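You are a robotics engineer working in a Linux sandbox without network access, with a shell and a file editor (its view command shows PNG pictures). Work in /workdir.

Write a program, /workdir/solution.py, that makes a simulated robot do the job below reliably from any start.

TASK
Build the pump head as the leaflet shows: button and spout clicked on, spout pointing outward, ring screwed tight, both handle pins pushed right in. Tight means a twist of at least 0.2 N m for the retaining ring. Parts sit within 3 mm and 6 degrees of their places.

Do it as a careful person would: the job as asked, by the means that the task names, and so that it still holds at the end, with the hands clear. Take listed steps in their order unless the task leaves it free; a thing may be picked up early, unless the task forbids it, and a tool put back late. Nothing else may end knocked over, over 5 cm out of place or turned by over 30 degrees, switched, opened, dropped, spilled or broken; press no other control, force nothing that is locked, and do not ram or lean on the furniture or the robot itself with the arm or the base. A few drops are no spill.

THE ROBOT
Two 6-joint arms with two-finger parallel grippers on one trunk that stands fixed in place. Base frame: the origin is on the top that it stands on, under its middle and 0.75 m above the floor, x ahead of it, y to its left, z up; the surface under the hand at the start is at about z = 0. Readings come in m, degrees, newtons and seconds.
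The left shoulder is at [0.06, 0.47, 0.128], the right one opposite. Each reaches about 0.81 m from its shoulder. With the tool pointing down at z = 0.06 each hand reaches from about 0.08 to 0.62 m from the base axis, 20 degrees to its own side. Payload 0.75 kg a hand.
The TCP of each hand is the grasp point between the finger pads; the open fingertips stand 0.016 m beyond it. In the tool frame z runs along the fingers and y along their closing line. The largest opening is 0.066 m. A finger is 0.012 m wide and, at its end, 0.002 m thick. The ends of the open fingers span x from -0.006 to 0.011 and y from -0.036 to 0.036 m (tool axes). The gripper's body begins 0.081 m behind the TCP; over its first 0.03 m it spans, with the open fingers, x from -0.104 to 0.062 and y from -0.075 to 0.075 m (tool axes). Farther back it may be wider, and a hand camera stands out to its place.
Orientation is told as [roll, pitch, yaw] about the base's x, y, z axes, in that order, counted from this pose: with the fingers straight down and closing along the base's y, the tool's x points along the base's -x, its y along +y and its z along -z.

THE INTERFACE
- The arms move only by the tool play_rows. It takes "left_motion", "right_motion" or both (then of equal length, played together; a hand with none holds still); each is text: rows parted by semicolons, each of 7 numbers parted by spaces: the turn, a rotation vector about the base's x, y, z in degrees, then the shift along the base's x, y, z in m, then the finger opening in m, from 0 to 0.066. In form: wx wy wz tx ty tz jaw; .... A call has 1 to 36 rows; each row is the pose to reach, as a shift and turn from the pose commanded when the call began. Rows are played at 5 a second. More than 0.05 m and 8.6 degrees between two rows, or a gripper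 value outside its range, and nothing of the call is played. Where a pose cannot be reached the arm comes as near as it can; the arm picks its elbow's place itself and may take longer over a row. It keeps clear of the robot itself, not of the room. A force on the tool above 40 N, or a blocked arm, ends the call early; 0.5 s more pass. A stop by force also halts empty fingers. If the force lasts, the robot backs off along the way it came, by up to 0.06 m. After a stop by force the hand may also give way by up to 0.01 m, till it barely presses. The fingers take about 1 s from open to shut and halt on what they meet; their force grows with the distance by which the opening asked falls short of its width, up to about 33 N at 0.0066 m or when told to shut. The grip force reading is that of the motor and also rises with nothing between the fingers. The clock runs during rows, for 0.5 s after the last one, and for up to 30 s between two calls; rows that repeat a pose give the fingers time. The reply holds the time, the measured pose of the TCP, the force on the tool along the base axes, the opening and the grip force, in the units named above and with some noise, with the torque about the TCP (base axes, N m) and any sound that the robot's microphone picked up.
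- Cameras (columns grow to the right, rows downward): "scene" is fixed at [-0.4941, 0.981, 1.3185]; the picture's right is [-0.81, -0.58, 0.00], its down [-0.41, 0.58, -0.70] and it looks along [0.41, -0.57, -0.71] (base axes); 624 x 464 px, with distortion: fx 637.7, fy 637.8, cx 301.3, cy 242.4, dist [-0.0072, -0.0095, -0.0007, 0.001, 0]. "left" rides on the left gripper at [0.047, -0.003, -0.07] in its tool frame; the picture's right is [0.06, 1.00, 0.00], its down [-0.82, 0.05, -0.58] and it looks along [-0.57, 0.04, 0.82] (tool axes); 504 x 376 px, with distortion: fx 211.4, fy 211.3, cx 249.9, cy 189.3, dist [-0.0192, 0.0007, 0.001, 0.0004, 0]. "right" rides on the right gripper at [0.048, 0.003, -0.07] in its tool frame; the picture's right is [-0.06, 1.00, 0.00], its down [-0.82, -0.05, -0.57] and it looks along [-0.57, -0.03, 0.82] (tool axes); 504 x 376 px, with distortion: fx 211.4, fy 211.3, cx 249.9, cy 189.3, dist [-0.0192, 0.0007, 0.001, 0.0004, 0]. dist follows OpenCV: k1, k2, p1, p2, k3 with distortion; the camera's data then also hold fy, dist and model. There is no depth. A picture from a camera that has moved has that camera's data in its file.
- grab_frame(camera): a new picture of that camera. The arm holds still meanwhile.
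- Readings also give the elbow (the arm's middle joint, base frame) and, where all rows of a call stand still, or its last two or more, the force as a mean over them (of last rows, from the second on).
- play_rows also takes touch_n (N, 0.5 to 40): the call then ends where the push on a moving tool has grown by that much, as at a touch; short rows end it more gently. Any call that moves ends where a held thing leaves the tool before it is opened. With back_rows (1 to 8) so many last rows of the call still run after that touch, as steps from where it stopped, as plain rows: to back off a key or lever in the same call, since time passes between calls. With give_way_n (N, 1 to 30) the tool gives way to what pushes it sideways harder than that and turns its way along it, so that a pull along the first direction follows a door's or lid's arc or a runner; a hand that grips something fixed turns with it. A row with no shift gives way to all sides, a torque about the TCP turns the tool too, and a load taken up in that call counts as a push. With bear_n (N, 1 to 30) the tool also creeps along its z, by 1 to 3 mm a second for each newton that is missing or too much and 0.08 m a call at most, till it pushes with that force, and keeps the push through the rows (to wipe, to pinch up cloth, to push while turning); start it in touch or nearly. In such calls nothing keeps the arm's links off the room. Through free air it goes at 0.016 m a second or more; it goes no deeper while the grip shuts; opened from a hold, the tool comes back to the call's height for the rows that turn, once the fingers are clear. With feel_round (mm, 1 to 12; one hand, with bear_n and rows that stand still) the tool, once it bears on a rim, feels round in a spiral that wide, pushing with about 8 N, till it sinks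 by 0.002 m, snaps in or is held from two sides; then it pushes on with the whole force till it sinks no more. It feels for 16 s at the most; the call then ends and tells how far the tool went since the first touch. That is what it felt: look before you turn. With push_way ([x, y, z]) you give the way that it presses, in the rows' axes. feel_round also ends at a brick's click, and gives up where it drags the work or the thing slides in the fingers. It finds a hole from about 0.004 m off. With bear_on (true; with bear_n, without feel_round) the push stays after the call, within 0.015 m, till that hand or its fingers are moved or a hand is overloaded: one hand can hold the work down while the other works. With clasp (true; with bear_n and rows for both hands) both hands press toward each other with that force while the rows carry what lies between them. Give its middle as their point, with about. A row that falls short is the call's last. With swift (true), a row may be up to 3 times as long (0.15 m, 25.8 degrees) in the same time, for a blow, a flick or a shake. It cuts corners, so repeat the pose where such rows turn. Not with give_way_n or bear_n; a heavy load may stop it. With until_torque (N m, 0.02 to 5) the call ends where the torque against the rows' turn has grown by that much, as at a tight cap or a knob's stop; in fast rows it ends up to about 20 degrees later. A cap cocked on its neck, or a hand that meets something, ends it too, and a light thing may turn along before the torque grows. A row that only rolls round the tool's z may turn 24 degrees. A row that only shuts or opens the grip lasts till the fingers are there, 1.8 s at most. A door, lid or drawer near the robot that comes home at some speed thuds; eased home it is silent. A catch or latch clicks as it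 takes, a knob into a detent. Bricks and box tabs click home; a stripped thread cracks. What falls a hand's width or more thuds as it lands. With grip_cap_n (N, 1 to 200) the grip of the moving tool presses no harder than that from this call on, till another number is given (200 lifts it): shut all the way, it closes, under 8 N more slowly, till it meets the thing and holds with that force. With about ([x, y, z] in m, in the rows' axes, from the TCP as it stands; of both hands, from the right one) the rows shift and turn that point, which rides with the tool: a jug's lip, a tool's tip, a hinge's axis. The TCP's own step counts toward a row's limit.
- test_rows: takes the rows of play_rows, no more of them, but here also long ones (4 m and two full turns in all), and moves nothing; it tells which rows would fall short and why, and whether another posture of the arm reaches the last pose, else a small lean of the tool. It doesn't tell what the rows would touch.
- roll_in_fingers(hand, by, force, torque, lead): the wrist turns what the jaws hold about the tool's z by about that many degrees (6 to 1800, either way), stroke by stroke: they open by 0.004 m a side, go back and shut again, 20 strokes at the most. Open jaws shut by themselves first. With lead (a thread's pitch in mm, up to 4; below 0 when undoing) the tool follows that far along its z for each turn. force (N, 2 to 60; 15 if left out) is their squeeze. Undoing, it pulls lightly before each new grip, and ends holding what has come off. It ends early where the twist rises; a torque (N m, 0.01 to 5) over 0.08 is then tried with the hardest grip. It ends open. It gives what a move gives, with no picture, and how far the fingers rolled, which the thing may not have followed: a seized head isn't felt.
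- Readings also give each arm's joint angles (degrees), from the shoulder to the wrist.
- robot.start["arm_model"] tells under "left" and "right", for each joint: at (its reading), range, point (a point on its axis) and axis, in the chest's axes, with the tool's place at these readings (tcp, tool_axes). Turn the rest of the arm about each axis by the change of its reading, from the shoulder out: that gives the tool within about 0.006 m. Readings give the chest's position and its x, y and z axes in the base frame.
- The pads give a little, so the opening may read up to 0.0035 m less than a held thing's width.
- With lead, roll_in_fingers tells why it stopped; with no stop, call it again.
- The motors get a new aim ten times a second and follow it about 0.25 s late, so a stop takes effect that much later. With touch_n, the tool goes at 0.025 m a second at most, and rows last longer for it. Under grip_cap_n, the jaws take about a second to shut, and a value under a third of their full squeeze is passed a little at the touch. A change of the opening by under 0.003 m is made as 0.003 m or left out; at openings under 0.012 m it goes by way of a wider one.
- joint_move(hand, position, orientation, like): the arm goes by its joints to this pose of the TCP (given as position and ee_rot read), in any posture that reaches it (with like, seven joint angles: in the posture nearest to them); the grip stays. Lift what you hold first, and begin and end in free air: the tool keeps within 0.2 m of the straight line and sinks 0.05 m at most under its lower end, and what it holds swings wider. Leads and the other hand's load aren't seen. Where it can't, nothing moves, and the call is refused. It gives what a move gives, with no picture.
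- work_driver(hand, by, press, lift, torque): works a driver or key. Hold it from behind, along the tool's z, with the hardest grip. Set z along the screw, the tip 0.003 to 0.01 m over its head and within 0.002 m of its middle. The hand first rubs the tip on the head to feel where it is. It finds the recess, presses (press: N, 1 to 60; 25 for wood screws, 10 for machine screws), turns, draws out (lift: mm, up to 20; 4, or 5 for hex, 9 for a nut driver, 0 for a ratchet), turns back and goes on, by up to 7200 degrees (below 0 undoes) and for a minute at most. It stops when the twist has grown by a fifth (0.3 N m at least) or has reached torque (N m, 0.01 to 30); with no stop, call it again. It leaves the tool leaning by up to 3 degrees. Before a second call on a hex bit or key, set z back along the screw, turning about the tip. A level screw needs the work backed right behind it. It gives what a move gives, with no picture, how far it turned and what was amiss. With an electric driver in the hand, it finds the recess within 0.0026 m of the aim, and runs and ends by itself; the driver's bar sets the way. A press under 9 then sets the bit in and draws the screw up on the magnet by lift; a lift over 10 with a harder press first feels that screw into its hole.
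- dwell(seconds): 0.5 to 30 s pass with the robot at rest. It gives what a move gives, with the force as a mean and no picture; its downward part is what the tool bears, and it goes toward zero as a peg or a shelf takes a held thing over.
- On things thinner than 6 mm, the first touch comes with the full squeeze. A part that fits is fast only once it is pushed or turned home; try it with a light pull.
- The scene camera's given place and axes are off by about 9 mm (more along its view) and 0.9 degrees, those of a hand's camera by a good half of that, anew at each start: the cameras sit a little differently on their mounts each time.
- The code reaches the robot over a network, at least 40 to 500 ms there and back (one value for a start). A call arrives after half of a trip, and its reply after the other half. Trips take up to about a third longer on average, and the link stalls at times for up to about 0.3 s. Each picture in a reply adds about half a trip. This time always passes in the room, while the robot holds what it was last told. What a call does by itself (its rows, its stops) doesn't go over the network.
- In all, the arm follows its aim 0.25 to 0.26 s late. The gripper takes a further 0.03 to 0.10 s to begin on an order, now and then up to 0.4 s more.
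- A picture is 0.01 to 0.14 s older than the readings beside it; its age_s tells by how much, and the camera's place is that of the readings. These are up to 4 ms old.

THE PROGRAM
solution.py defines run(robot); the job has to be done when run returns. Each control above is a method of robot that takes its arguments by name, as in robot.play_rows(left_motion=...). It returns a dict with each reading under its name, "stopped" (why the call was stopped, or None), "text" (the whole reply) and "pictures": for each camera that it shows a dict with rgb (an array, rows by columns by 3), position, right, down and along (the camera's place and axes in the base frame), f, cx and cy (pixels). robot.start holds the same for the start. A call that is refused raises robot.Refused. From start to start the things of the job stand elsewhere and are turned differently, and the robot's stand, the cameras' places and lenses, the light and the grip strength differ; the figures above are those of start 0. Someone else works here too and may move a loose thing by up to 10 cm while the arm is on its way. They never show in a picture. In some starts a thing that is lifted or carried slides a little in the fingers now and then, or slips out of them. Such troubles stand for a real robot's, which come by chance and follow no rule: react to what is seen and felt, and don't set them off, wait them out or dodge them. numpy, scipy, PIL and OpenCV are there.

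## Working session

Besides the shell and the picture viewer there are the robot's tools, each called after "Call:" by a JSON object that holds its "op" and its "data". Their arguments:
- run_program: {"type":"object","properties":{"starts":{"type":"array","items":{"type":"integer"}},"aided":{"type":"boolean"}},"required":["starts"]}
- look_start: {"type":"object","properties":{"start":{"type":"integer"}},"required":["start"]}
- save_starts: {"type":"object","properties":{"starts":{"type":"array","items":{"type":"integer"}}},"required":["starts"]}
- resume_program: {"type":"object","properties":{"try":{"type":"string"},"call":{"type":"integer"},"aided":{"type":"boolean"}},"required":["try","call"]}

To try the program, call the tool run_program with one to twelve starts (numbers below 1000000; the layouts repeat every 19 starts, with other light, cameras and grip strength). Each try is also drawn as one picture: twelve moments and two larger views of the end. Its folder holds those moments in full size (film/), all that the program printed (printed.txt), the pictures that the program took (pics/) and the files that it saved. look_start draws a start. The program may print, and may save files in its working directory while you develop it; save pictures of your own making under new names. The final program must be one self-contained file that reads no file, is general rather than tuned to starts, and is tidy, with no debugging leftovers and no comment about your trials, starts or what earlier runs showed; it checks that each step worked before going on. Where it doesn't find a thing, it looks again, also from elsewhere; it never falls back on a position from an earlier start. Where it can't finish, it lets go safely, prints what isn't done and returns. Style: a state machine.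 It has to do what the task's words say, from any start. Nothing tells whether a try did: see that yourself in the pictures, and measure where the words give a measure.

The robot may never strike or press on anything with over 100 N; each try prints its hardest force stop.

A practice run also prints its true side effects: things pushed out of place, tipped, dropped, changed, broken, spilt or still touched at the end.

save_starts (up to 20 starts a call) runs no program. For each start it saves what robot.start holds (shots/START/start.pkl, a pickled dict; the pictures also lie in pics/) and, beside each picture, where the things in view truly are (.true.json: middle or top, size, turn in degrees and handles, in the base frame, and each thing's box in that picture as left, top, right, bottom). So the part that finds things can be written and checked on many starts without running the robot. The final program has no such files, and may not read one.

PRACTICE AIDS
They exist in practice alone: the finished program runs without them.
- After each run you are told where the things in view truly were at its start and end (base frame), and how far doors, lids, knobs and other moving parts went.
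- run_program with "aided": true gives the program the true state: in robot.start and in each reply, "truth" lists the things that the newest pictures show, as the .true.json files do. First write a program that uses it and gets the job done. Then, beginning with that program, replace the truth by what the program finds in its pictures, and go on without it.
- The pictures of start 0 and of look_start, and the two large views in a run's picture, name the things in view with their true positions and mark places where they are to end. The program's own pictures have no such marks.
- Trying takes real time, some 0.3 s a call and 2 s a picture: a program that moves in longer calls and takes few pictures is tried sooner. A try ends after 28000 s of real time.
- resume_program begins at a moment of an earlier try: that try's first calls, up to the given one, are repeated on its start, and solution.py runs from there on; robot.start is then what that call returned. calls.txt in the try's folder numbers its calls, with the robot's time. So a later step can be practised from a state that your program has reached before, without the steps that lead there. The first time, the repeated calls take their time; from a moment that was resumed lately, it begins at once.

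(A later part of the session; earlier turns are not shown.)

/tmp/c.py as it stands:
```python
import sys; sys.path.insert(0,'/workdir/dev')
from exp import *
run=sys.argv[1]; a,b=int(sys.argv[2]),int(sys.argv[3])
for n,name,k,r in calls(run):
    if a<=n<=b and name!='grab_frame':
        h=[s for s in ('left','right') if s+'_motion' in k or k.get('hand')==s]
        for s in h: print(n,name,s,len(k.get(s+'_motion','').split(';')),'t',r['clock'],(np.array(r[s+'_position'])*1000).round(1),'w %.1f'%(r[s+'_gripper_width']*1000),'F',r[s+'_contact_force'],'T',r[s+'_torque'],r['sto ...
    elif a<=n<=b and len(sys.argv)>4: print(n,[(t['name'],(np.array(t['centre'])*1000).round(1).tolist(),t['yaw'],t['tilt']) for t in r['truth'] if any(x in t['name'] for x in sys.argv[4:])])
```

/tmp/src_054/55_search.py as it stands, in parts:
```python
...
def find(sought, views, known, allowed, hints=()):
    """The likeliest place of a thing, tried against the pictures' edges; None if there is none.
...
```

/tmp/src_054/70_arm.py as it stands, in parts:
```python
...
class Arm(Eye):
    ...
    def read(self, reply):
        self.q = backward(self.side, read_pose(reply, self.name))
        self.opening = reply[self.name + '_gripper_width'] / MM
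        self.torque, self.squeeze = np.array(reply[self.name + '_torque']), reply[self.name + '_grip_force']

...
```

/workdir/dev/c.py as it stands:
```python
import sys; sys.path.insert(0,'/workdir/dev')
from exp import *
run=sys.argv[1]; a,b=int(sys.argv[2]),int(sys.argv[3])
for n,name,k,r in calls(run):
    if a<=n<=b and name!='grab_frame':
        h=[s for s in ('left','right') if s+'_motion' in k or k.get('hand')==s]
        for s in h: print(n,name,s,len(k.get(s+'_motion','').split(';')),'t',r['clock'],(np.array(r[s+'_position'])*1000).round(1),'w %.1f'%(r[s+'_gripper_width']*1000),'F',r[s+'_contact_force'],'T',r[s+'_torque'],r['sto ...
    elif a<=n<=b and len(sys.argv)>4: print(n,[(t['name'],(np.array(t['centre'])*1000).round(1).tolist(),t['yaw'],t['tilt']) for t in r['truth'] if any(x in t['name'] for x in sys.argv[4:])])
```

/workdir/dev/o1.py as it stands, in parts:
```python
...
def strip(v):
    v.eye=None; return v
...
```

Call:
{"op": "run_program", "data": {"starts": [152,159,160,161,162,163,164,165,166,167], "aided": true}}

```text
start 152: the program ran to its end; ended at 1483 s after 816 calls; force stops 0; side effects: none; picture: runs/054_start152/film.png
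truly, at the start (base frame, m): pump housing middle [0.306, 0.055, 0.027], turned 120.0 degrees; air valve middle [0.263, 0.2, 0.025], turned -98.0 degrees; pump spring middle [0.101, -0.021, 0.017], turned 37.0 degrees; pump bellows middle [0.163, -0.34, 0.023], turned 129.0 degrees; carrying handle middle [0.314, -0.136, 0.008], turned 21.0 degrees; handle pin middle [0.316, 0.246, 0.016], turned 93.0 degrees; handle pin middle [0.316, 0.171, 0.016], turned 93.0 degrees; pump button middle [0.065, -0.188, 0.009], turned 158.0 degrees; retaining ring middle [0.267, -0.351, 0.01], turned 32.0 degrees; pouring spout middle [0.282, 0.349, 0.012], turned 70.0 degrees; leaflet middle [0.558, 0.028, 0.133], turned -95.0 degrees
truly, at the end (base frame, m): pump housing middle [0.249, -0.002, 0.027], turned 90.0 degrees; carrying handle middle [0.215, -0.002, 0.036], turned 90.0 degrees; handle pin middle [0.248, 0.046, 0.035], turned -175.0 degrees; handle pin middle [0.249, -0.05, 0.035], turned 102.0 degrees; pump button middle [0.248, -0.003, 0.067], turned 43.0 degrees; retaining ring middle [0.248, -0.002, 0.056], turned -2.0 degrees; pouring spout middle [0.333, -0.002, 0.037], turned 90.0 degrees
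insert: the valve is not where it was
insert: the button is not where it was
insert: the handle is not where it was
The pump head is built.

start 159: the program ran to its end; ended at 1575 s after 883 calls; force stops 0; side effects: none; picture: runs/054_start159/film.png
truly, at the start (base frame, m): pump housing middle [0.102, -0.154, 0.027], turned 111.0 degrees; air valve middle [0.377, -0.177, 0.017], turned 158.0 degrees; pump spring middle [0.152, 0.081, 0.017], turned -98.0 degrees; pump bellows middle [0.308, -0.487, 0.023], turned -149.0 degrees; carrying handle middle [0.421, -0.294, 0.008], turned 85.0 degrees; handle pin middle [0.366, 0.046, 0.016], turned 93.0 degrees; handle pin middle [0.366, -0.029, 0.016], turned 93.0 degrees; pump button middle [0.303, -0.314, 0.009], turned 144.0 degrees; retaining ring middle [0.216, -0.47, 0.01], turned 77.0 degrees; pouring spout middle [0.328, 0.144, 0.012], turned 39.0 degrees; bezel ring middle [0.369, 0.475, 0.006], turned -90.0 degrees; bezel ring middle [0.369, 0.39, 0.006], turned -90.0 degrees; leaflet middle [0.623, 0.75, 0.133], turned -90.0 degrees
truly, at the end (base frame, m): pump housing middle [0.177, 0.018, 0.027], turned 90.0 degrees; carrying handle middle [0.144, 0.019, 0.036], turned 90.0 degrees; handle pin middle [0.177, 0.067, 0.035], turned -86.0 degrees; handle pin middle [0.176, -0.029, 0.035], turned 93.0 degrees; pump button middle [0.176, 0.018, 0.067], turned 43.0 degrees; retaining ring middle [0.177, 0.018, 0.056], turned -112.0 degrees; pouring spout middle [0.262, 0.018, 0.037], turned 91.0 degrees
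insert: the valve is not where it was
insert: the button is not where it was
insert: the spout is not where it was
The pump head is built.

start 160: the program ran to its end; ended at 1645 s after 788 calls; force stops 0; side effects: none; picture: runs/054_start160/film.png
truly, at the start (base frame, m): pump housing middle [0.174, -0.013, 0.027], turned -75.0 degrees; air valve middle [0.321, -0.116, 0.017], turned -165.0 degrees; pump spring middle [0.267, 0.091, 0.017], turned -73.0 degrees; pump bellows middle [0.353, 0.015, 0.023], turned -76.0 degrees; carrying handle middle [0.363, -0.315, 0.008], turned 34.0 degrees; handle pin middle [0.266, 0.246, 0.016], turned 93.0 degrees; handle pin middle [0.266, 0.171, 0.016], turned 93.0 degrees; pump button middle [0.25, -0.155, 0.009], turned 173.0 degrees; retaining ring middle [0.209, -0.311, 0.01], turned 26.0 degrees; pouring spout middle [0.182, 0.279, 0.015], turned 151.0 degrees; leaflet middle [0.521, 0.03, 0.133], turned -92.0 degrees
truly, at the end (base frame, m): pump housing middle [0.251, -0.004, 0.027], turned 88.0 degrees; carrying handle middle [0.217, -0.002, 0.036], turned 88.0 degrees; handle pin middle [0.252, 0.045, 0.035], turned -88.0 degrees; handle pin middle [0.249, -0.051, 0.035], turned 93.0 degrees; pump button middle [0.249, -0.004, 0.067], turned -79.0 degrees; retaining ring middle [0.25, -0.004, 0.056], turned 7.0 degrees; pouring spout middle [0.335, -0.006, 0.037], turned 88.0 degrees; bezel ring middle [0.269, 0.59, 0.006], turned -90.0 degrees
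insert: the valve is not where it was
insert: the button is not where it was
fetch: the handle is not where it was
insert: the handle is not where it was
The pump head is built.

start 161: the program ran to its end; ended at 1684 s after 904 calls; force stops 0; side effects: none; picture: runs/054_start161/film.png
truly, at the start (base frame, m): pump housing middle [0.177, -0.059, 0.027], turned -173.0 degrees; air valve middle [0.357, -0.01, 0.017], turned 129.0 degrees; pump spring middle [0.131, 0.054, 0.017], turned -16.0 degrees; pump bellows middle [0.013, -0.114, 0.023], turned -140.0 degrees; carrying handle middle [0.081, 0.17, 0.008], turned -117.0 degrees; handle pin middle [0.084, -0.296, 0.016], turned -87.0 degrees; handle pin middle [0.084, -0.221, 0.016], turned -87.0 degrees; pump button middle [0.035, 0.29, 0.009], turned -173.0 degrees; retaining ring middle [0.183, 0.303, 0.01], turned 17.0 degrees; pouring spout middle [0.224, -0.313, 0.007], turned -91.0 degrees
truly, at the end (base frame, m): pump housing middle [0.25, -0.024, 0.027], turned -90.0 degrees; carrying handle middle [0.284, -0.024, 0.036], turned -90.0 degrees; handle pin middle [0.251, 0.024, 0.035], turned -5.0 degrees; handle pin middle [0.251, -0.072, 0.035], turned 175.0 degrees; pump button middle [0.251, -0.025, 0.067], turned 71.0 degrees; retaining ring middle [0.251, -0.024, 0.056], turned 55.0 degrees; pouring spout middle [0.166, -0.024, 0.037], turned -91.0 degrees; push button middle [0.176, -0.686, 0.008], turned 90.0 degrees; bezel ring middle [0.081, -0.64, 0.006], turned 90.0 degrees; bezel ring middle [0.081, -0.725, 0.006], turned 90.0 degrees
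insert: the spring is not where it was
insert: the button is not where it was
insert: the handle is not where it was
The pump head is built.

start 162: the program ran to its end; ended at 1475 s after 801 calls; force stops 0; side effects: none; picture: runs/054_start162/film.png
truly, at the start (base frame, m): pump housing middle [0.188, 0.054, 0.027], turned -115.0 degrees; air valve middle [0.386, 0.086, 0.017], turned -131.0 degrees; pump spring middle [0.315, 0.077, 0.017], turned 114.0 degrees; pump bellows middle [0.354, -0.077, 0.023], turned 27.0 degrees; carrying handle middle [0.446, -0.249, 0.008], turned -111.0 degrees; handle pin middle [0.316, 0.296, 0.016], turned 93.0 degrees; handle pin middle [0.316, 0.221, 0.016], turned 93.0 degrees; pump button middle [0.183, -0.138, 0.009], turned 160.0 degrees; retaining ring middle [0.262, -0.362, 0.01], turned 68.0 degrees; pouring spout middle [0.246, 0.35, 0.028], turned -90.0 degrees; leaflet middle [0.557, 0.164, 0.133], turned -84.0 degrees
truly, at the end (base frame, m): pump housing middle [0.25, 0.002, 0.027], turned 90.0 degrees; carrying handle middle [0.217, 0.002, 0.036], turned 90.0 degrees; handle pin middle [0.249, 0.05, 0.035], turned -175.0 degrees; handle pin middle [0.25, -0.046, 0.035], turned 100.0 degrees; pump button middle [0.249, 0.002, 0.067], turned 67.0 degrees; retaining ring middle [0.25, 0.002, 0.056], turned 91.0 degrees; pouring spout middle [0.335, 0.003, 0.037], turned 90.0 degrees; bezel ring middle [0.319, 0.64, 0.006], turned -90.0 degrees; bezel ring middle [0.319, 0.725, 0.006], turned -90.0 degrees; leaflet middle [0.557, 0.164, 0.133], turned -84.0 degrees
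insert: the spring is not where it was
insert: the ring is not where it was
fetch: the ring is not where it was
insert: the handle is not where it was
The pump head is built.

start 163: the program ran to its end; ended at 1976 s after 1015 calls; force stops 0; side effects: none; picture: runs/054_start163/film.png
truly, at the start (base frame, m): pump housing middle [0.274, 0.076, 0.027], turned -8.0 degrees; air valve middle [0.414, 0.157, 0.017], turned 23.0 degrees; pump spring middle [0.423, 0.256, 0.017], turned 21.0 degrees; pump bellows middle [0.292, -0.104, 0.023], turned 163.0 degrees; carrying handle middle [0.371, -0.233, 0.008], turned 5.0 degrees; handle pin middle [0.316, 0.296, 0.016], turned 93.0 degrees; handle pin middle [0.316, 0.221, 0.016], turned 93.0 degrees; pump button middle [0.153, -0.019, 0.009], turned -3.0 degrees; retaining ring middle [0.111, -0.215, 0.01], turned -166.0 degrees; pouring spout middle [0.164, 0.327, 0.007], turned -130.0 degrees; leaflet middle [0.563, 0.018, 0.133], turned -90.0 degrees
truly, at the end (base frame, m): pump housing middle [0.243, -0.001, 0.027], turned 97.0 degrees; carrying handle middle [0.21, -0.005, 0.036], turned 97.0 degrees; handle pin middle [0.237, 0.047, 0.035], turned 12.0 degrees; handle pin middle [0.248, -0.048, 0.035], turned -178.0 degrees; pump button middle [0.243, -0.001, 0.067], turned -117.0 degrees; retaining ring middle [0.243, -0.001, 0.056], turned 113.0 degrees; pouring spout middle [0.327, 0.008, 0.037], turned 95.0 degrees; bezel ring middle [0.319, 0.64, 0.006], turned -90.0 degrees; push button middle [0.224, 0.686, 0.008], turned -90.0 degrees; bezel ring middle [0.319, 0.725, 0.006], turned -90.0 degrees
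insert: the spring is not where it was
insert: the ring is not where it was
insert: the pin is not where it was
CRASH
relay: row 1 steps farther than a row can; nothing moved
pinch: a pin still stands out by 3 mm
pinch: a pin still stands out by 3 mm
pinch: a pin still stands out by 2 mm
The pump head is built.

start 164: the program ran to its end; ended at 1721 s after 873 calls; force stops 0; side effects: none; picture: runs/054_start164/film.png
truly, at the start (base frame, m): pump housing middle [0.211, 0.026, 0.027], turned -138.0 degrees; air valve middle [0.168, 0.318, 0.017], turned -34.0 degrees; pump spring middle [0.168, 0.236, 0.017], turned 49.0 degrees; pump bellows middle [0.413, 0.118, 0.023], turned 147.0 degrees; carrying handle middle [0.46, -0.224, 0.008], turned 78.0 degrees; handle pin middle [0.366, 0.296, 0.016], turned 93.0 degrees; handle pin middle [0.366, 0.221, 0.016], turned 93.0 degrees; pump button middle [0.231, -0.268, 0.009], turned 103.0 degrees; retaining ring middle [0.339, -0.297, 0.01], turned -79.0 degrees; pouring spout middle [0.34, 0.374, 0.015], turned -72.0 degrees; leaflet middle [0.616, 0.092, 0.133], turned -87.0 degrees
truly, at the end (base frame, m): pump housing middle [0.247, 0.02, 0.027], turned 90.0 degrees; carrying handle middle [0.213, 0.02, 0.036], turned 90.0 degrees; handle pin middle [0.246, 0.068, 0.035], turned -91.0 degrees; pump button middle [0.247, 0.02, 0.067], turned 139.0 degrees; retaining ring middle [0.246, 0.02, 0.056], turned -60.0 degrees; pouring spout middle [0.331, 0.019, 0.037], turned 90.0 degrees; bezel ring middle [0.369, 0.64, 0.006], turned -90.0 degrees; push button middle [0.274, 0.686, 0.008], turned -90.0 degrees; bezel ring middle [0.369, 0.725, 0.006], turned -90.0 degrees
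insert: the housing is not where it was
arrange: the housing is not where it was
insert: the bellows is not where it was
insert: the ring is not where it was
insert: the pin is not where it was
The pump head is built.

start 165: the program ran to its end; ended at 1521 s after 861 calls; force stops 0; side effects: none; picture: runs/054_start165/film.png
truly, at the start (base frame, m): pump housing middle [0.083, -0.153, 0.027], turned 137.0 degrees; air valve middle [0.159, 0.015, 0.017], turned -40.0 degrees; pump spring middle [0.308, -0.081, 0.017], turned -42.0 degrees; pump bellows middle [0.33, -0.503, 0.023], turned -11.0 degrees; carrying handle middle [0.305, -0.2, 0.008], turned -116.0 degrees; handle pin middle [0.316, 0.096, 0.016], turned 93.0 degrees; handle pin middle [0.316, 0.021, 0.016], turned 93.0 degrees; pump button middle [0.331, -0.378, 0.009], turned 91.0 degrees; retaining ring middle [0.159, -0.344, 0.01], turned -66.0 degrees; pouring spout middle [0.239, 0.228, 0.007], turned -34.0 degrees; bezel ring middle [0.319, 0.44, 0.006], turned -90.0 degrees; bezel ring middle [0.319, 0.525, 0.006], turned -90.0 degrees; leaflet middle [0.573, 0.8, 0.133], turned -90.0 degrees; leaflet middle [0.573, -0.14, 0.133], turned -90.0 degrees
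truly, at the end (base frame, m): pump housing middle [0.302, -0.105, 0.027], turned 90.0 degrees; carrying handle middle [0.268, -0.105, 0.036], turned 90.0 degrees; handle pin middle [0.301, -0.153, 0.035], turned 16.0 degrees; handle pin middle [0.301, -0.057, 0.035], turned -85.0 degrees; pump button middle [0.302, -0.104, 0.067], turned -11.0 degrees; retaining ring middle [0.301, -0.105, 0.056], turned 59.0 degrees; pouring spout middle [0.386, -0.105, 0.037], turned 91.0 degrees; leaflet middle [0.573, -0.14, 0.133], turned -90.0 degrees
fetch: the spring is not where it was
insert: the bellows is not where it was
insert: the spout is not where it was
insert: the pin is not where it was
recover: the right arm cannot reach there
The pump head is built.

start 166: the program ran to its end; ended at 1783 s after 817 calls; force stops 0; side effects: none; picture: runs/054_start166/film.png
truly, at the start (base frame, m): pump housing middle [0.309, 0.034, 0.027], turned 53.0 degrees; air valve middle [0.306, -0.115, 0.017], turned -114.0 degrees; pump spring middle [0.433, 0.001, 0.017], turned 103.0 degrees; pump bellows middle [0.108, -0.075, 0.023], turned -18.0 degrees; carrying handle middle [0.34, -0.248, 0.008], turned -61.0 degrees; handle pin middle [0.366, 0.246, 0.016], turned 93.0 degrees; handle pin middle [0.366, 0.171, 0.016], turned 93.0 degrees; pump button middle [0.165, -0.283, 0.009], turned -174.0 degrees; retaining ring middle [0.194, -0.388, 0.01], turned -14.0 degrees; pouring spout middle [0.197, 0.282, 0.007], turned -158.0 degrees; leaflet middle [0.619, 0.047, 0.133], turned -91.0 degrees
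truly, at the end (base frame, m): pump housing middle [0.274, -0.003, 0.027], turned 90.0 degrees; carrying handle middle [0.24, -0.003, 0.036], turned 90.0 degrees; handle pin middle [0.273, 0.045, 0.035], turned -67.0 degrees; handle pin middle [0.274, -0.05, 0.035], turned 96.0 degrees; pump button middle [0.273, -0.003, 0.067], turned 12.0 degrees; retaining ring middle [0.273, -0.003, 0.056], turned 124.0 degrees; pouring spout middle [0.358, -0.003, 0.037], turned 89.0 degrees; bezel ring middle [0.369, 0.59, 0.006], turned -90.0 degrees; push button middle [0.274, 0.636, 0.008], turned -90.0 degrees; bezel ring middle [0.369, 0.675, 0.006], turned -90.0 degrees
insert: the valve is not where it was
insert: the bellows is not where it was
insert: the spout is not where it was
The pump head is built.

start 167: the program ran to its end; ended at 1602 s after 832 calls; force stops 0; side effects: none; picture: runs/054_start167/film.png
truly, at the start (base frame, m): pump housing middle [0.338, 0.028, 0.027], turned -40.0 degrees; air valve middle [0.362, 0.158, 0.009], turned 134.0 degrees; pump spring middle [0.08, 0.149, 0.017], turned -105.0 degrees; pump bellows middle [0.136, 0.026, 0.023], turned 0.0 degrees; carrying handle middle [0.296, -0.166, 0.008], turned -165.0 degrees; handle pin middle [0.316, 0.246, 0.016], turned 93.0 degrees; handle pin middle [0.316, 0.171, 0.016], turned 93.0 degrees; pump button middle [0.145, -0.159, 0.009], turned 37.0 degrees; retaining ring middle [0.242, -0.381, 0.01], turned 129.0 degrees; pouring spout middle [0.221, 0.29, 0.015], turned -104.0 degrees; leaflet middle [0.563, 0.02, 0.133], turned -95.0 degrees
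truly, at the end (base frame, m): pump housing middle [0.272, 0.0, 0.027], turned 89.0 degrees; carrying handle middle [0.239, 0.001, 0.036], turned 89.0 degrees; handle pin middle [0.272, 0.048, 0.035], turned -86.0 degrees; handle pin middle [0.271, -0.048, 0.035], turned 94.0 degrees; pump button middle [0.272, -0.001, 0.067], turned 0.0 degrees; retaining ring middle [0.272, 0.0, 0.056], turned -40.0 degrees; pouring spout middle [0.357, -0.001, 0.037], turned 89.0 degrees; bezel ring middle [0.319, 0.59, 0.006], turned -90.0 degrees
insert: the valve is not where it was
insert: the button is not where it was
fetch: the fingers closed to 10.9 mm on the spout
insert: the spout is not where it was
The pump head is built.
```

```bash
cd /workdir/runs; grep -A110 -m1 "insert: the pin is not" 054_start163/log.txt | grep -v "fit housing" | cut -c1-215; grep -B4 -A8 "fetch: the fingers closed" 054_start167/log.txt | cut -c1-170
```

```text
insert: the pin is not where it was
== 581 t 1093.6 recover ['pin']
== 586 t 1100.1 search ['pin']
    locate pin lost False sc 0.57 at [ 52. -21.   6.] z [ 0.33  0.95 -0.02] true (48 -21 6 y-131 t90) (316 221 16 y93 t91)
== 599 t None arrange ['pin']
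    take right housing w 59.4 z [ 0.01 -0.02 -1.  ] held [-0.3  0.   0.3 -0.1 -0.3  0. ]
== 618 t None fetch ['pin']
== 618 t None relay ['pin']
    fit pin sc [0.66] paint 0.94 at [ 51. -21.   4.] yaw 65 true (48 -21 6 y-131 t90) (316 221 16 y93 t91)
    fit pin sc [0.64 0.67] paint 0.91 at [ 52. -21.   5.] yaw 126 true (48 -21 6 y-131 t90) (316 221 16 y93 t91)
    take right pin w 3.4 z [-0.62  0.32 -0.71] held [-1.9  0.   0.1  0.1  5.4  1.3]
CRASH Traceback (most recent call last):
  File "/workdir/dev/runner.py", line 45, in f
    try: return state()
                ~~~~~^^
  File "/workdir/dev/core.py", line 2417, in relay
    self.set_down(arm, self.free_spot(arm))
    ~~~~~~~~~~~~~^^^^^^^^^^^^^^^^^^^^^^^^^^
  File "/workdir/dev/core.py", line 2056, in set_down
    self.travel(arm, M, floor=0 if arm.load is self.pump else 40)
    ~~~~~~~~~~~^^^^^^^^^^^^^^^^^^^^^^^^^^^^^^^^^^^^^^^^^^^^^^^^^^
  File "/workdir/dev/core.py", line 1702, in travel
    arm.swing(*best[1], opening=opening)
    ~~~~~~~~~^^^^^^^^^^^^^^^^^^^^^^^^^^^
  File "/workdir/dev/core.py", line 1288, in swing
    self.follow(joint_path([self.q, *corners]), opening, swift=True)
    ~~~~~~~~~~~^^^^^^^^^^^^^^^^^^^^^^^^^^^^^^^^^^^^^^^^^^^^^^^^^^^^^
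  File "/workdir/dev/core.py", line 1284, in follow
    self.play(part, opening, **options)
    ~~~~~~~~~^^^^^^^^^^^^^^^^^^^^^^^^^^
  File "/workdir/dev/core.py", line 1222, in play
    reply = self.robot.play_rows(**{arm.name + '_motion': arm.rows(a) for arm, a in orders.items()}, **options)
  File "/workdir/dev/spy.py", line 8, in call
    s.n+=1; r=getattr(s.robot,name)(**k)
              ~~~~~~~~~~~~~~~~~~~~~^^^^^
           ~~~~~~~~~~~~^^
Refused: row 1 steps farther than a row can; nothing moved

CRASH
relay: row 1 steps farther than a row can; nothing moved
== 636 t 1202.7 recover ['pin']
== 650 t None arrange ['pin']
== 650 t None fetch ['pin']
    take left pin w 11.5 z [ 0.44 -0.5  -0.75] held [-0.5  0.  -0.1 -0.1  0.1 -0.2]
== 673 t None fetch ['pin']
== 673 t None insert ['pin']
    watch 686 [-14.9  57.   36.   -0.1   0.3  -0.4] sc [0.4  0.42 0.47 0.51 0.42 0.72] true (306 70 94 y-30 t89) (316 221 16 y93 t91) | (264 -1 27 y60 t0)
    watch 689 [ 0.9 -0.7 33.5 -1.  -1.  -0.6] sc [0.37 0.43 0.5  0.35 0.63 0.64] true (304 68 34 y-31 t89) (316 221 16 y93 t91) | (264 -1 27 y60 t0)
    watch 695 [ 0.5 -0.1 26.8 -0.3 -0.1  0.1] sc [0.38 0.37 0.52 0.3  0.66 0.64] true (302 61 35 y-30 t90) (316 221 16 y93 t91) | (264 -1 27 y60 t0)
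    watch 705 [ 0.8  0.4 26.7  0.  -0.3 -0.1] sc [0.38 0.35 0.53 0.36 0.65 0.61] true (301 61 36 y-30 t90) (316 221 16 y93 t91) | (264 -1 27 y60 t0)
    watch 710 [ 0.3 -0.2 25.9 -0.5 -0.1 -0.4] sc [0.38 0.38 0.53 0.35 0.61 0.64] true (302 61 36 y-30 t90) (316 221 16 y93 t91) | (264 -1 27 y60 t0)
    watch 713 [ 0.5  0.4 21.5  0.1 -0.4  0.2] sc [0.38 0.39 0.45 0.4  0.63 0.65] true (299 56 36 y-30 t90) (316 221 16 y93 t91) | (264 -2 27 y59 t0)
    watch 716 [ 0.5 -0.  13.6 -0.1  0.2 -0.1] sc [0.36 0.38 0.49 0.4  0.61 0.72] true (295 49 35 y-30 t90) (316 221 16 y93 t91) | (264 -2 27 y59 t0)
    watch 719 [ 2.   0.2  8.7 -0.8  3.   0.1] sc [0.36 0.4  0.51 0.4  0.6  0.65] true (292 42 35 y-30 t90) (316 221 16 y93 t91) | (264 -5 27 y58 t0)
== 721 t 1351.7 check ['pin']
    measure pin off [-1.8  1.6  8.2 -0.9 -1.5  0.1] sc [0.45 0.48] paint 0.75 true (293 42 35 y-31 t94) (316 221 16 y93 t91) | (264 -5 27 y58 t0)
== 723 t None arrange ['pin']
    take right housing w 59.4 z [-0.   -0.01 -1.  ] held [-1.3  0.   2.3 -0.2 -0.6  0.1]
== 747 t None fetch ['pin']
    fit pin sc [0.48] paint 0.98 at [319. 227.  11.] yaw 0 true (217 -27 35 y119 t93) (316 221 16 y93 t91)
    fit pin sc [0.46 0.49] paint 0.98 at [319. 226.  15.] yaw 0 true (217 -27 35 y119 t93) (316 221 16 y93 t91)
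    take left pin w 11.5 z [-0.    0.16 -0.99] held [-0.6 -0.  -0.4  0.  -0.1  0.3]
== 763 t None fetch ['pin']
== 763 t None insert ['pin']
    watch 774 [ 0.8 57.7 33.4  2.3  0.1 -1.1] sc [0.44 0.44 0.36 0.54 0.59 0.68] true (217 -27 35 y119 t93) (337 39 92 y-76 t90) | (266 1 27 y-151 t0)
    watch 777 [-0.3 -1.6 32.1 -4.  -0.1  0.6] sc [0.43 0.38 0.47 0.34 0.7  0.49] true (217 -27 35 y119 t93) (336 39 35 y38 t88) | (266 1 27 y-151 t0)
    watch 780 [-0.2  0.3 26.1 -0.1 -0.1 -0.1] sc [0.41 0.35 0.49 0.39 0.65 0.59] true (217 -27 35 y119 t93) (330 36 36 y-136 t92) | (266 1 27 y-151 t0)
    watch 783 [ 0.6  0.1 21.  -0.2  0.1 -0.3] sc [0.42 0.21 0.4  0.44 0.72 0.  ] true (217 -28 35 y120 t95) (326 34 36 y-132 t92) | (266 1 27 y-151 t0)
    watch 786 [ 0.2 -0.2 13.8 -0.1  0.5  0.1] sc [0.4  0.27 0.46 0.41 0.75 0.  ] true (217 -28 35 y120 t95) (320 30 36 y-142 t92) | (266 1 27 y-151 t0)
    watch 789 [ 0.5  0.   8.3 -0.2  0.6 -0.2] sc [0.39 0.27 0.44 0.43 0.77 0.  ] true (215 -29 35 y120 t95) (314 27 36 y-135 t92) | (264 -1 27 y-151 t0)
== 791 t 1475.0 check ['pin']
    measure pin off [ 0.7 -1.2  9.   0.3  0.1 -0.1] sc [0.5 0.5] paint 0.83 true (215 -29 35 y120 t95) (314 26 35 y-152 t94) | (264 -1 27 y-151 t0)
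== 793 t None arrange ['pinch']
    take left housing w 59.4 z [-0.02  0.01 -1.  ] held [ 0.2  0.   0.5 -0.1 -0.1 -0.2]
== 812 t None pinch ['pinch']
    measure pin off [-1.   0.2  0.3 -0.2 -0.1 -0. ] sc [0.63 0.61] paint 0.99 true (266 35 35 y-1 t93) (264 -64 35 y172 t93) | (266 -12 27 y89 t0)
    measure pin off [ 0.1 -0.3  3.2  0.9  0.3 -0.1] sc [0.59 0.61] paint 0.95 true (266 35 35 y-1 t93) (264 -64 35 y172 t93) | (266 -12 27 y89 t0)
pinch: a pin still stands out by 3 mm
== 863 t None recover ['pinch']
== 865 t 1630.2 arrange ['pinch']
== 865 t 1630.2 pinch ['pinch']
    measure pin off [-1.8 -1.   2.8  0.1 -1.9 -0. ] sc [0.48 0.55] paint 0.96 true (247 48 35 y7 t92) (260 -48 35 y-176 t92) | (254 -1 27 y98 t0)
== 441 t None fetch ['spout']
    fit spout sc [0.59] paint 0.87 at [217. 288.  15.] yaw -85 true (221 290 15 y-104 t92)
    fit spout sc [0.59 0.55] paint 0.85 at [217. 288.  15.] yaw -85 true (221 290 15 y-104 t92)
    take !! the fingers closed to 10.9 mm on the spout left spout w 10.9 z [ 0.02  0.08 -1.  ] held 
fetch: the fingers closed to 10.9 mm on the spout
== 450 t 875.6 recover ['spout']
== 455 t 882.6 arrange ['spout']
== 455 t 882.6 fetch ['spout']
    fit spout sc [0.64] paint 0.90 at [216. 286.  14.] yaw -88 true (219 288 15 y-110 t92)
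    fit spout sc [0.58 0.63] paint 0.87 at [216. 286.  16.] yaw -88 true (219 288 15 y-110 t92)
    take left spout w 9.0 z [-0.    0.07 -1.  ] held [-0.2  0.  -1.7 -0.9  0.   0.5]
== 464 t None fetch ['spout']
    take right spout w 16.6 z [ 0.45  0.61 -0.65] held [-0.4 -0.   0.8 -0.   0.9  0. ]
```

```bash
cd /workdir/dev; export OMP_NUM_THREADS=1 OPENBLAS_NUM_THREADS=1 PYTHONPATH=.:$PYTHONPATH; grep -A30 -m1 "== 865 t 1630.2 pinch" ../runs/054_start163/log.txt | grep -v "fit housing" | cut -c1-170; python3 c.py 054_start163 628 637 | cut -c1-330; python3 c.py 054_start163 826 845 | cut -c1-200; cat > st7.py <<'E'
import glob,re,sys
for f in sorted(sum((glob.glob(f'/workdir/runs/{r}_*/log.txt') for r in sys.argv[1:]),[])):
    t=open(f).read(); k=t.find("pinch ['pinch']")
    if k>0: print(f.split('start')[1][:3].strip('/l'),*[x.split()[2] for x in re.findall(r'measure pin off \[([^]]*)\]',t[k:])],end=' | ')
E
python3 st7.py 049 050 052 053 054
```

```text
== 865 t 1630.2 pinch ['pinch']
    measure pin off [-1.8 -1.   2.8  0.1 -1.9 -0. ] sc [0.48 0.55] paint 0.96 true (247 48 35 y7 t92) (260 -48 35 y-176 t92) | (254 -1 27 y98 t0)
    measure pin off [-0.2  0.   0.6  0.3 -0.2  0. ] sc [0.67 0.69] paint 0.98 true (247 48 35 y7 t92) (260 -48 35 y-176 t92) | (254 -1 27 y98 t0)
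pinch: a pin still stands out by 3 mm
== 911 t None recover ['pinch']
== 913 t 1740.0 arrange ['pinch']
== 913 t 1740.0 pinch ['pinch']
    measure pin off [-1.1 -0.   1.5  0.2 -0.2  0. ] sc [0.58 0.61] paint 0.99 true (239 47 35 y8 t93) (248 -50 35 y178 t93) | (245 -1 27 y96 t0)
    measure pin off [-1.  -0.2  2.3  0.7 -0.2 -0. ] sc [0.66 0.67] paint 0.95 true (239 47 35 y8 t93) (248 -50 35 y178 t93) | (245 -1 27 y96 t0)
pinch: a pin still stands out by 2 mm
== 958 t None recover ['pinch']
== 970 t None arrange ['pinch']
== 970 t None pinch ['pinch']
    measure pin off [-0.   0.2  0.  -0.1  0.1  0. ] sc [0.59 0.64] paint 0.99 true (237 47 35 y12 t92) (248 -48 35 y-178 t93) | (243 -1 27 y97 t0)
    measure pin off [ 1.2 -0.3 -0.3  0.7  0.6  0.1] sc [0.58 0.63] paint 0.96 true (237 47 35 y12 t92) (248 -48 35 y-178 t93) | (243 -1 27 y97 t0)
== 1012 t None finish []
The pump head is built.
628 play_rows right 5 t 1195.7 [ 61.7 -39.8  24.4] w 13.4 F [4.4, -9.8, 10.1] T [-0.2, 0.12, 0.23]  ["right hand out of reach, approached as far as the arm can: row 2 (row 2: the arm would meet the robot's body; short by 0.006 m and 1.0 degrees)"]
629 play_rows right 5 t 1196.8 [ 61.4 -38.9  24.2] w 13.4 F [7.6, -8.5, 13.5] T [-0.28, 0.12, 0.25]  ["right hand out of reach, approached as far as the arm can: row 2 (row 2: the arm would meet the robot's body; short by 0.006 m and 1.0 degrees)"]
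630 play_rows right 5 t 1197.8 [ 61.4 -38.9  24.1] w 13.4 F [10.2, -10.3, 17.5] T [-0.33, 0.06, 0.32]  ["right hand out of reach, approached as far as the arm can: row 2 (row 2: the arm would meet the robot's body; short by 0.004 m and 1.0 degrees)"]
631 play_rows right 5 t 1198.9 [ 61.5 -38.9  23.9] w 12.9 F [8.1, -13.3, 17.6] T [-0.23, 0.14, 0.2]  ["right hand out of reach, approached as far as the arm can: row 2 (row 2: the arm would meet the robot's body; short by 0.006 m and 1.0 degrees)"]
632 play_rows right 3 t 1200.3 [ 57.9 -38.   21.1] w 3.4 F [3.3, -6.7, 8.1] T [0.05, 0.14, 0.01]  []
633 play_rows right 8 t 1201.2 [ 57.9 -38.   21.1] w 3.4 F [2.9, -9.2, 6.6] T [0.09, 0.11, -0.04]  ["right hand out of reach, approached as far as the arm can: row 1 (row 1: the arm would meet the robot's body; short by 0.004 m and 1.0 degrees)"]
635 play_rows right 11 t 1202.7 [ 57.9 -37.9  21. ] w 3.4 F [6.0, -6.5, 6.4] T [0.05, 0.16, -0.02]  ["right hand out of reach, approached as far as the arm can: row 1 (row 1: the arm would meet the robot's body; short by 0.008 m and 1.0 degrees)"]
637 joint_move left 1 t 1203.7 [295.5 442.9 241.4] w 65.5 F [-0.3, -0.6, -0.5] T [-0.02, -0.17, 0.06]  []
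826 play_rows right 5 t 1544.8 [268.7 -97.7  49. ] w 0.0 F [-2.5, -2.0, -0.8] T [-0.01, 0.09, 0.06]  []
827 play_rows right 6 t 1546.7 [270.6 -97.3  46.7] w 0.0 F [0.3, 0.2, -3.0] T [0.14, -0.12, -0.11]  []
828 play_rows right 5 t 1548.3 [270.1 -97.   46.9] w 0.0 F [-0.2, 0.9, -3.1] T [0.12, -0.2, -0.15]  []
829 play_rows right 5 t 1550.0 [269.7 -96.5  47.1] w 0.0 F [3.8, 4.4, -1.9] T [-0.04, 0.14, 0.12]  []
830 play_rows right 5 t 1551.7 [269.5 -96.9  45.9] w 0.0 F [-0.9, -0.8, -3.6] T [0.09, -0.15, -0.13]  []
831 play_rows right 5 t 1553.3 [268.5 -98.2  46. ] w 0.0 F [-2.8, -0.5, -2.1] T [0.06, -0.09, -0.07]  []
832 play_rows right 5 t 1555.0 [270.6 -96.6  47.2] w 0.0 F [3.1, 3.1, -0.8] T [-0.09, 0.15, 0.13]  []
833 play_rows right 6 t 1556.8 [269.9 -97.6  48.5] w 0.0 F [0.1, -1.2, -1.1] T [0.0, 0.22, 0.14]  []
834 play_rows left 7 t 1559.0 [270.9  85.9  47.7] w 0.0 F [-0.3, 0.3, -0.6] T [0.07, 0.04, -0.04]  []
835 play_rows right 7 t 1561.1 [271.2 -92.5  50.3] w 0.0 F [0.4, -0.4, 0.5] T [-0.07, 0.19, 0.06]  []
836 play_rows left 9 t 1563.5 [272.2  80.1  47. ] w 0.0 F [-1.6, 6.4, 0.0] T [0.01, 0.02, 0.01]  []
837 play_rows right 10 t 1566.2 [273.3 -85.4  51.6] w 0.0 F [-0.7, -4.6, 1.5] T [0.03, -0.2, -0.1]  []
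838 play_rows left 8 t 1568.5 [268.6  73.6  49.8] w 0.0 F [-2.5, 6.0, 0.7] T [-0.01, 0.03, 0.0]  []
838 play_rows right 8 t 1568.5 [271.9 -77.9  57.7] w 0.0 F [-1.2, -1.4, -0.1] T [-0.1, 0.14, 0.1]  []
839 play_rows left 8 t 1570.7 [265.1  62.9  56.2] w 0.0 F [-1.3, 2.5, 1.6] T [0.17, 0.16, -0.14]  []
839 play_rows right 8 t 1570.7 [268.5 -67.5  64.8] w 0.0 F [-3.2, -4.6, -0.1] T [-0.1, 0.14, 0.16]  []
840 play_rows left 3 t 1572.0 [265.3  62.6  56.4] w 0.0 F [0.3, -1.2, 0.4] T [0.11, 0.13, -0.11]  []
840 play_rows right 3 t 1572.0 [268.1 -67.   65.3] w 0.0 F [-0.6, 0.4, -2.2] T [0.01, -0.09, 0.0]  []
841 play_rows left 12 t 1575.0 [270.3 114.6  60. ] w 0.0 F [-1.5, 1.1, -1.4] T [-0.06, -0.03, 0.06]  []
842 play_rows right 12 t 1578.1 [ 271.4 -117.5   65.9] w 0.0 F [4.2, 3.3, -0.8] T [-0.05, 0.21, 0.1]  []
843 play_rows right 12 t 1581.2 [ 297.8 -161.9  126.8] w 0.0 F [-0.4, 0.1, -6.1] T [0.12, -0.16, -0.12]  []
844 play_rows right 11 t 1584.0 [ 323.5 -360.3  207.4] w 0.0 F [0.7, 0.5, -5.3] T [0.11, -0.18, -0.06]  []
845 play_rows right 11 t 1586.8 [ 292.  -445.9  243. ] w 0.0 F [2.7, 1.8, 0.8] T [0.05, -0.03, -0.01]  []
100 0.2 -0.3 | 101 0.5 0.3 | 103 0.8 -0.4 | 105 0.1 0.5 | 106 1. 0.2 | 107 1. 0. | 108 0.3 0.5 | 95 0.7 0.2 | 97 1.1 -0. | 99 0.4 -0.6 | 109 0.8 0.4 | 110 1. -0.7 | 111 0.2 0.5 | 113 0.9 0.1 | 115 0.7 -0.9 | 117 -0. 0.3 | 121 -0.1 0.5 | 128 0.8 -0.9 | 129 0.6 -0.1 | 130 -0.1 1. | 127 0.4 0.5 | 131 0.7 0.4 | 132 0.3 0.4 | 134 0.4 0.5 | 136 0.4 0.1 | 140 0.1 0.1 | 142 -1. 1. | 147 0.3 -0.4 | 148 0. 0.2 | 149 0.3 -0.6 | 150 0.1 0.1 | 151 0.8 0.2 | 153 0.5 0.8 | 154 0.9 -0.1 | 155 -0.2 0.3 | 156 0.2 0.3 | 157 0.6 0.1 | 158 0.3 -0. | 152 0.7 0.4 | 159 -0.3 0.9 | 160 0.9 0.3 | 161 0. 0.7 | 162 0.5 0.5 | 163 0.3 3.2 2.8 0.6 1.5 2.3 0. -0.3 | 164 1.1 0.2 | 165 0.5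 0.5 | 166 0.4 -0.2 | 167 0.9 -1.2 | 
```

```bash
cd /workdir; cat src/10_poses.py src/40_views.py src/65_eye.py | grep -n '#\|"""' | cut -c1-170; cat src/20_mesh.py src/50_fit.py | grep -n '#\|"""' | cut -c1-170; python3 build.py final; cp solution.py /tmp/final_055.py; cp -r src /tmp/src_055; grep -n -i "print(\|\bstart [0-9]\|\brun [0-9]\|debug\|todo\|layout" solution.py; cd /tmp && python3 -c "
import importlib.util,sys
s=importlib.util.spec_from_file_location('s','/workdir/solution.py'); m=importlib.util.module_from_spec(s); s.loader.exec_module(m); print('imports ok',callable(m.run))"; rm -rf /workdir/__pycache__
```

```text
1:# ---------------------------------------------------------------------------------------------- poses
26:    """A shift given in millimetres."""
43:    """The pose M shifted by d[:3] and turned about its own origin by the rotation vector d[3:]."""
48:    """The nudge that takes pose B to pose A."""
61:    """How far apart the origins of two poses are, in millimetres."""
66:    """The least of some costs, once extra(k), which is slow and never below 0, is added; and its number k."""
80:    """All points of a regular grid about the origin; each span is (reach, step)."""
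83:# ------------------------------------------------------------------------------------------- pictures
85:MAT = 0.65                                                   # the mat is greener than this
100:    """One picture of a hand camera, freed of its distortion, with its edges and what covers it."""
113:        """Notes the camera-frame triangles of the hand, and masks them in the picture."""
118:        """1 where the picture is clear of some camera-frame triangles and of its own border, else 0."""
131:        """For each pixel, the steepness of its ray: 1 straight down, 0 for a level or rising ray."""
137:        """The smoothed picture on a square-root scale, which evens out light and shade."""
142:        """The colour gradients along the columns and the rows, and their usual size on plain ground."""
149:        """Edge direction (as a doubled angle) times edge strength, spread over blur pixels."""
157:        """How well each pixel suits each paint, from 0 to 255. Bare steel is told by its many edges."""
174:        """For camera-frame points, from -1 where the picture shows the mat to 1 where it does not."""
178:        """An image of this view, laid on the level plane at a height."""
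184:        """Offsets and strengths of the edges that cross the normals within reach pixels of uv."""
197:        """Where camera-frame edge points lie in the picture, and the edges' normals there."""
203:        """Which camera-frame points are in the picture and behind neither the hands nor the triangles."""
209:        """The visible edge points of a shape at camera-frame pose M: edge, place on it, whether on a contour."""
224:        """The edge evidence under camera-frame edge points for each camera-frame shift."""
232:    """Which points lie behind some triangles, as seen from the origin."""
245:    """Lightness, greenness and warmth (red against blue) of square-root tones."""
251:# ---------------------------------------------------------------------------------------- calibration
259:    """A hand camera with what is known of its mount and of how far its arm's joints are off their readings."""
271:        """Where the tool truly is at the joint readings q."""
294:        """Finds how the camera sits on the hand from the fingers' outlines."""
310:        """The tie that keeps a view's camera near where the arm's joints put it."""
320:    """Spots that look alike in the plans of two views: the views' numbers, the rays, how alike, whether bare mat."""
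342:    """Finds the joints' errors: they have to bring each landmark to one place in all views."""
1:# --------------------------------------------------------------------------------------------- meshes
4:    """A closed mesh (corners, triangles) over a stack of loops."""
19:    """A solid of revolution; the profile lists (radius, height) from the bottom round the outside."""
35:    """A section carried along a path, with its second axis kept along side."""
49:    """Painted meshes with their convex edges and with points strewn over their surface."""
84:        """This shape with others, each at its pose."""
95:        """Points at the fractions t of the given edges, and the edges' directions."""
98:# ---------------------------------------------------------------------------- fitting models to edges
100:MOST = 100                                                   # pixels; a longer outline tells no more than this
104:    """A pose that an adjustment may change."""
113:    """Plain numbers that an adjustment may change."""
125:    """A shape, placed on a node by an offset, as one view shows it. With no weight it only covers others."""
136:        """Takes the edge points that should be visible now; returns their directions.
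138:        The walls of a glossy thing mirror the mat, so there only the edges of its upper faces are trusted."""
150:        """The visible dots on the shape's upward faces, in the camera's frame."""
158:        """How well the picture suits the paint at each visible dot of the shape, but for those on glossy walls."""
173:        """The least-squares term of the edge points, each matched with its likeliest edge."""
190:    """Something known beforehand: misses(), in standard deviations, should be small."""
207:    """The node stands at pose M in the frame of another; sigma is in mm and degrees, in that frame's axes."""
212:    """One least-squares step; each term holds free nodes, slopes, misses and weights."""
228:    """Moves all free nodes till the shapes' edges lie on the pictures' edges and the ties are kept."""
239:    """Adjusts anew after a search; keeps the outcome only if the judging sights score better by a margin."""
254:    """Each sight that has weight, with the triangles of the other shapes that may cover it in its view."""
702:def footprint(thing):
726:        blocked &= 1 - footprint(thing)
743:    raised = sum((footprint(t)[rows, columns] for t in known if t.kind == 'tray'), 0 * rows)
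802:    free = allowed * np.prod([1 - footprint(t) for t in known if t.kind not in ('tray', 'handle')], 0, np.uint8)
1641:        if not tray.lost and cv2.dilate(footprint(tray), disc(0.03))[cells(part.centre())]:
1642:            before, under = tray.value, footprint(tray)
2317:            print(f'{state.__name__}: {trouble}')
2513:                print(f'finish: {trouble}')
2515:        print('Not done: ' + '; '.join(undone) if undone else 'The pump head is built.')
imports ok True
```

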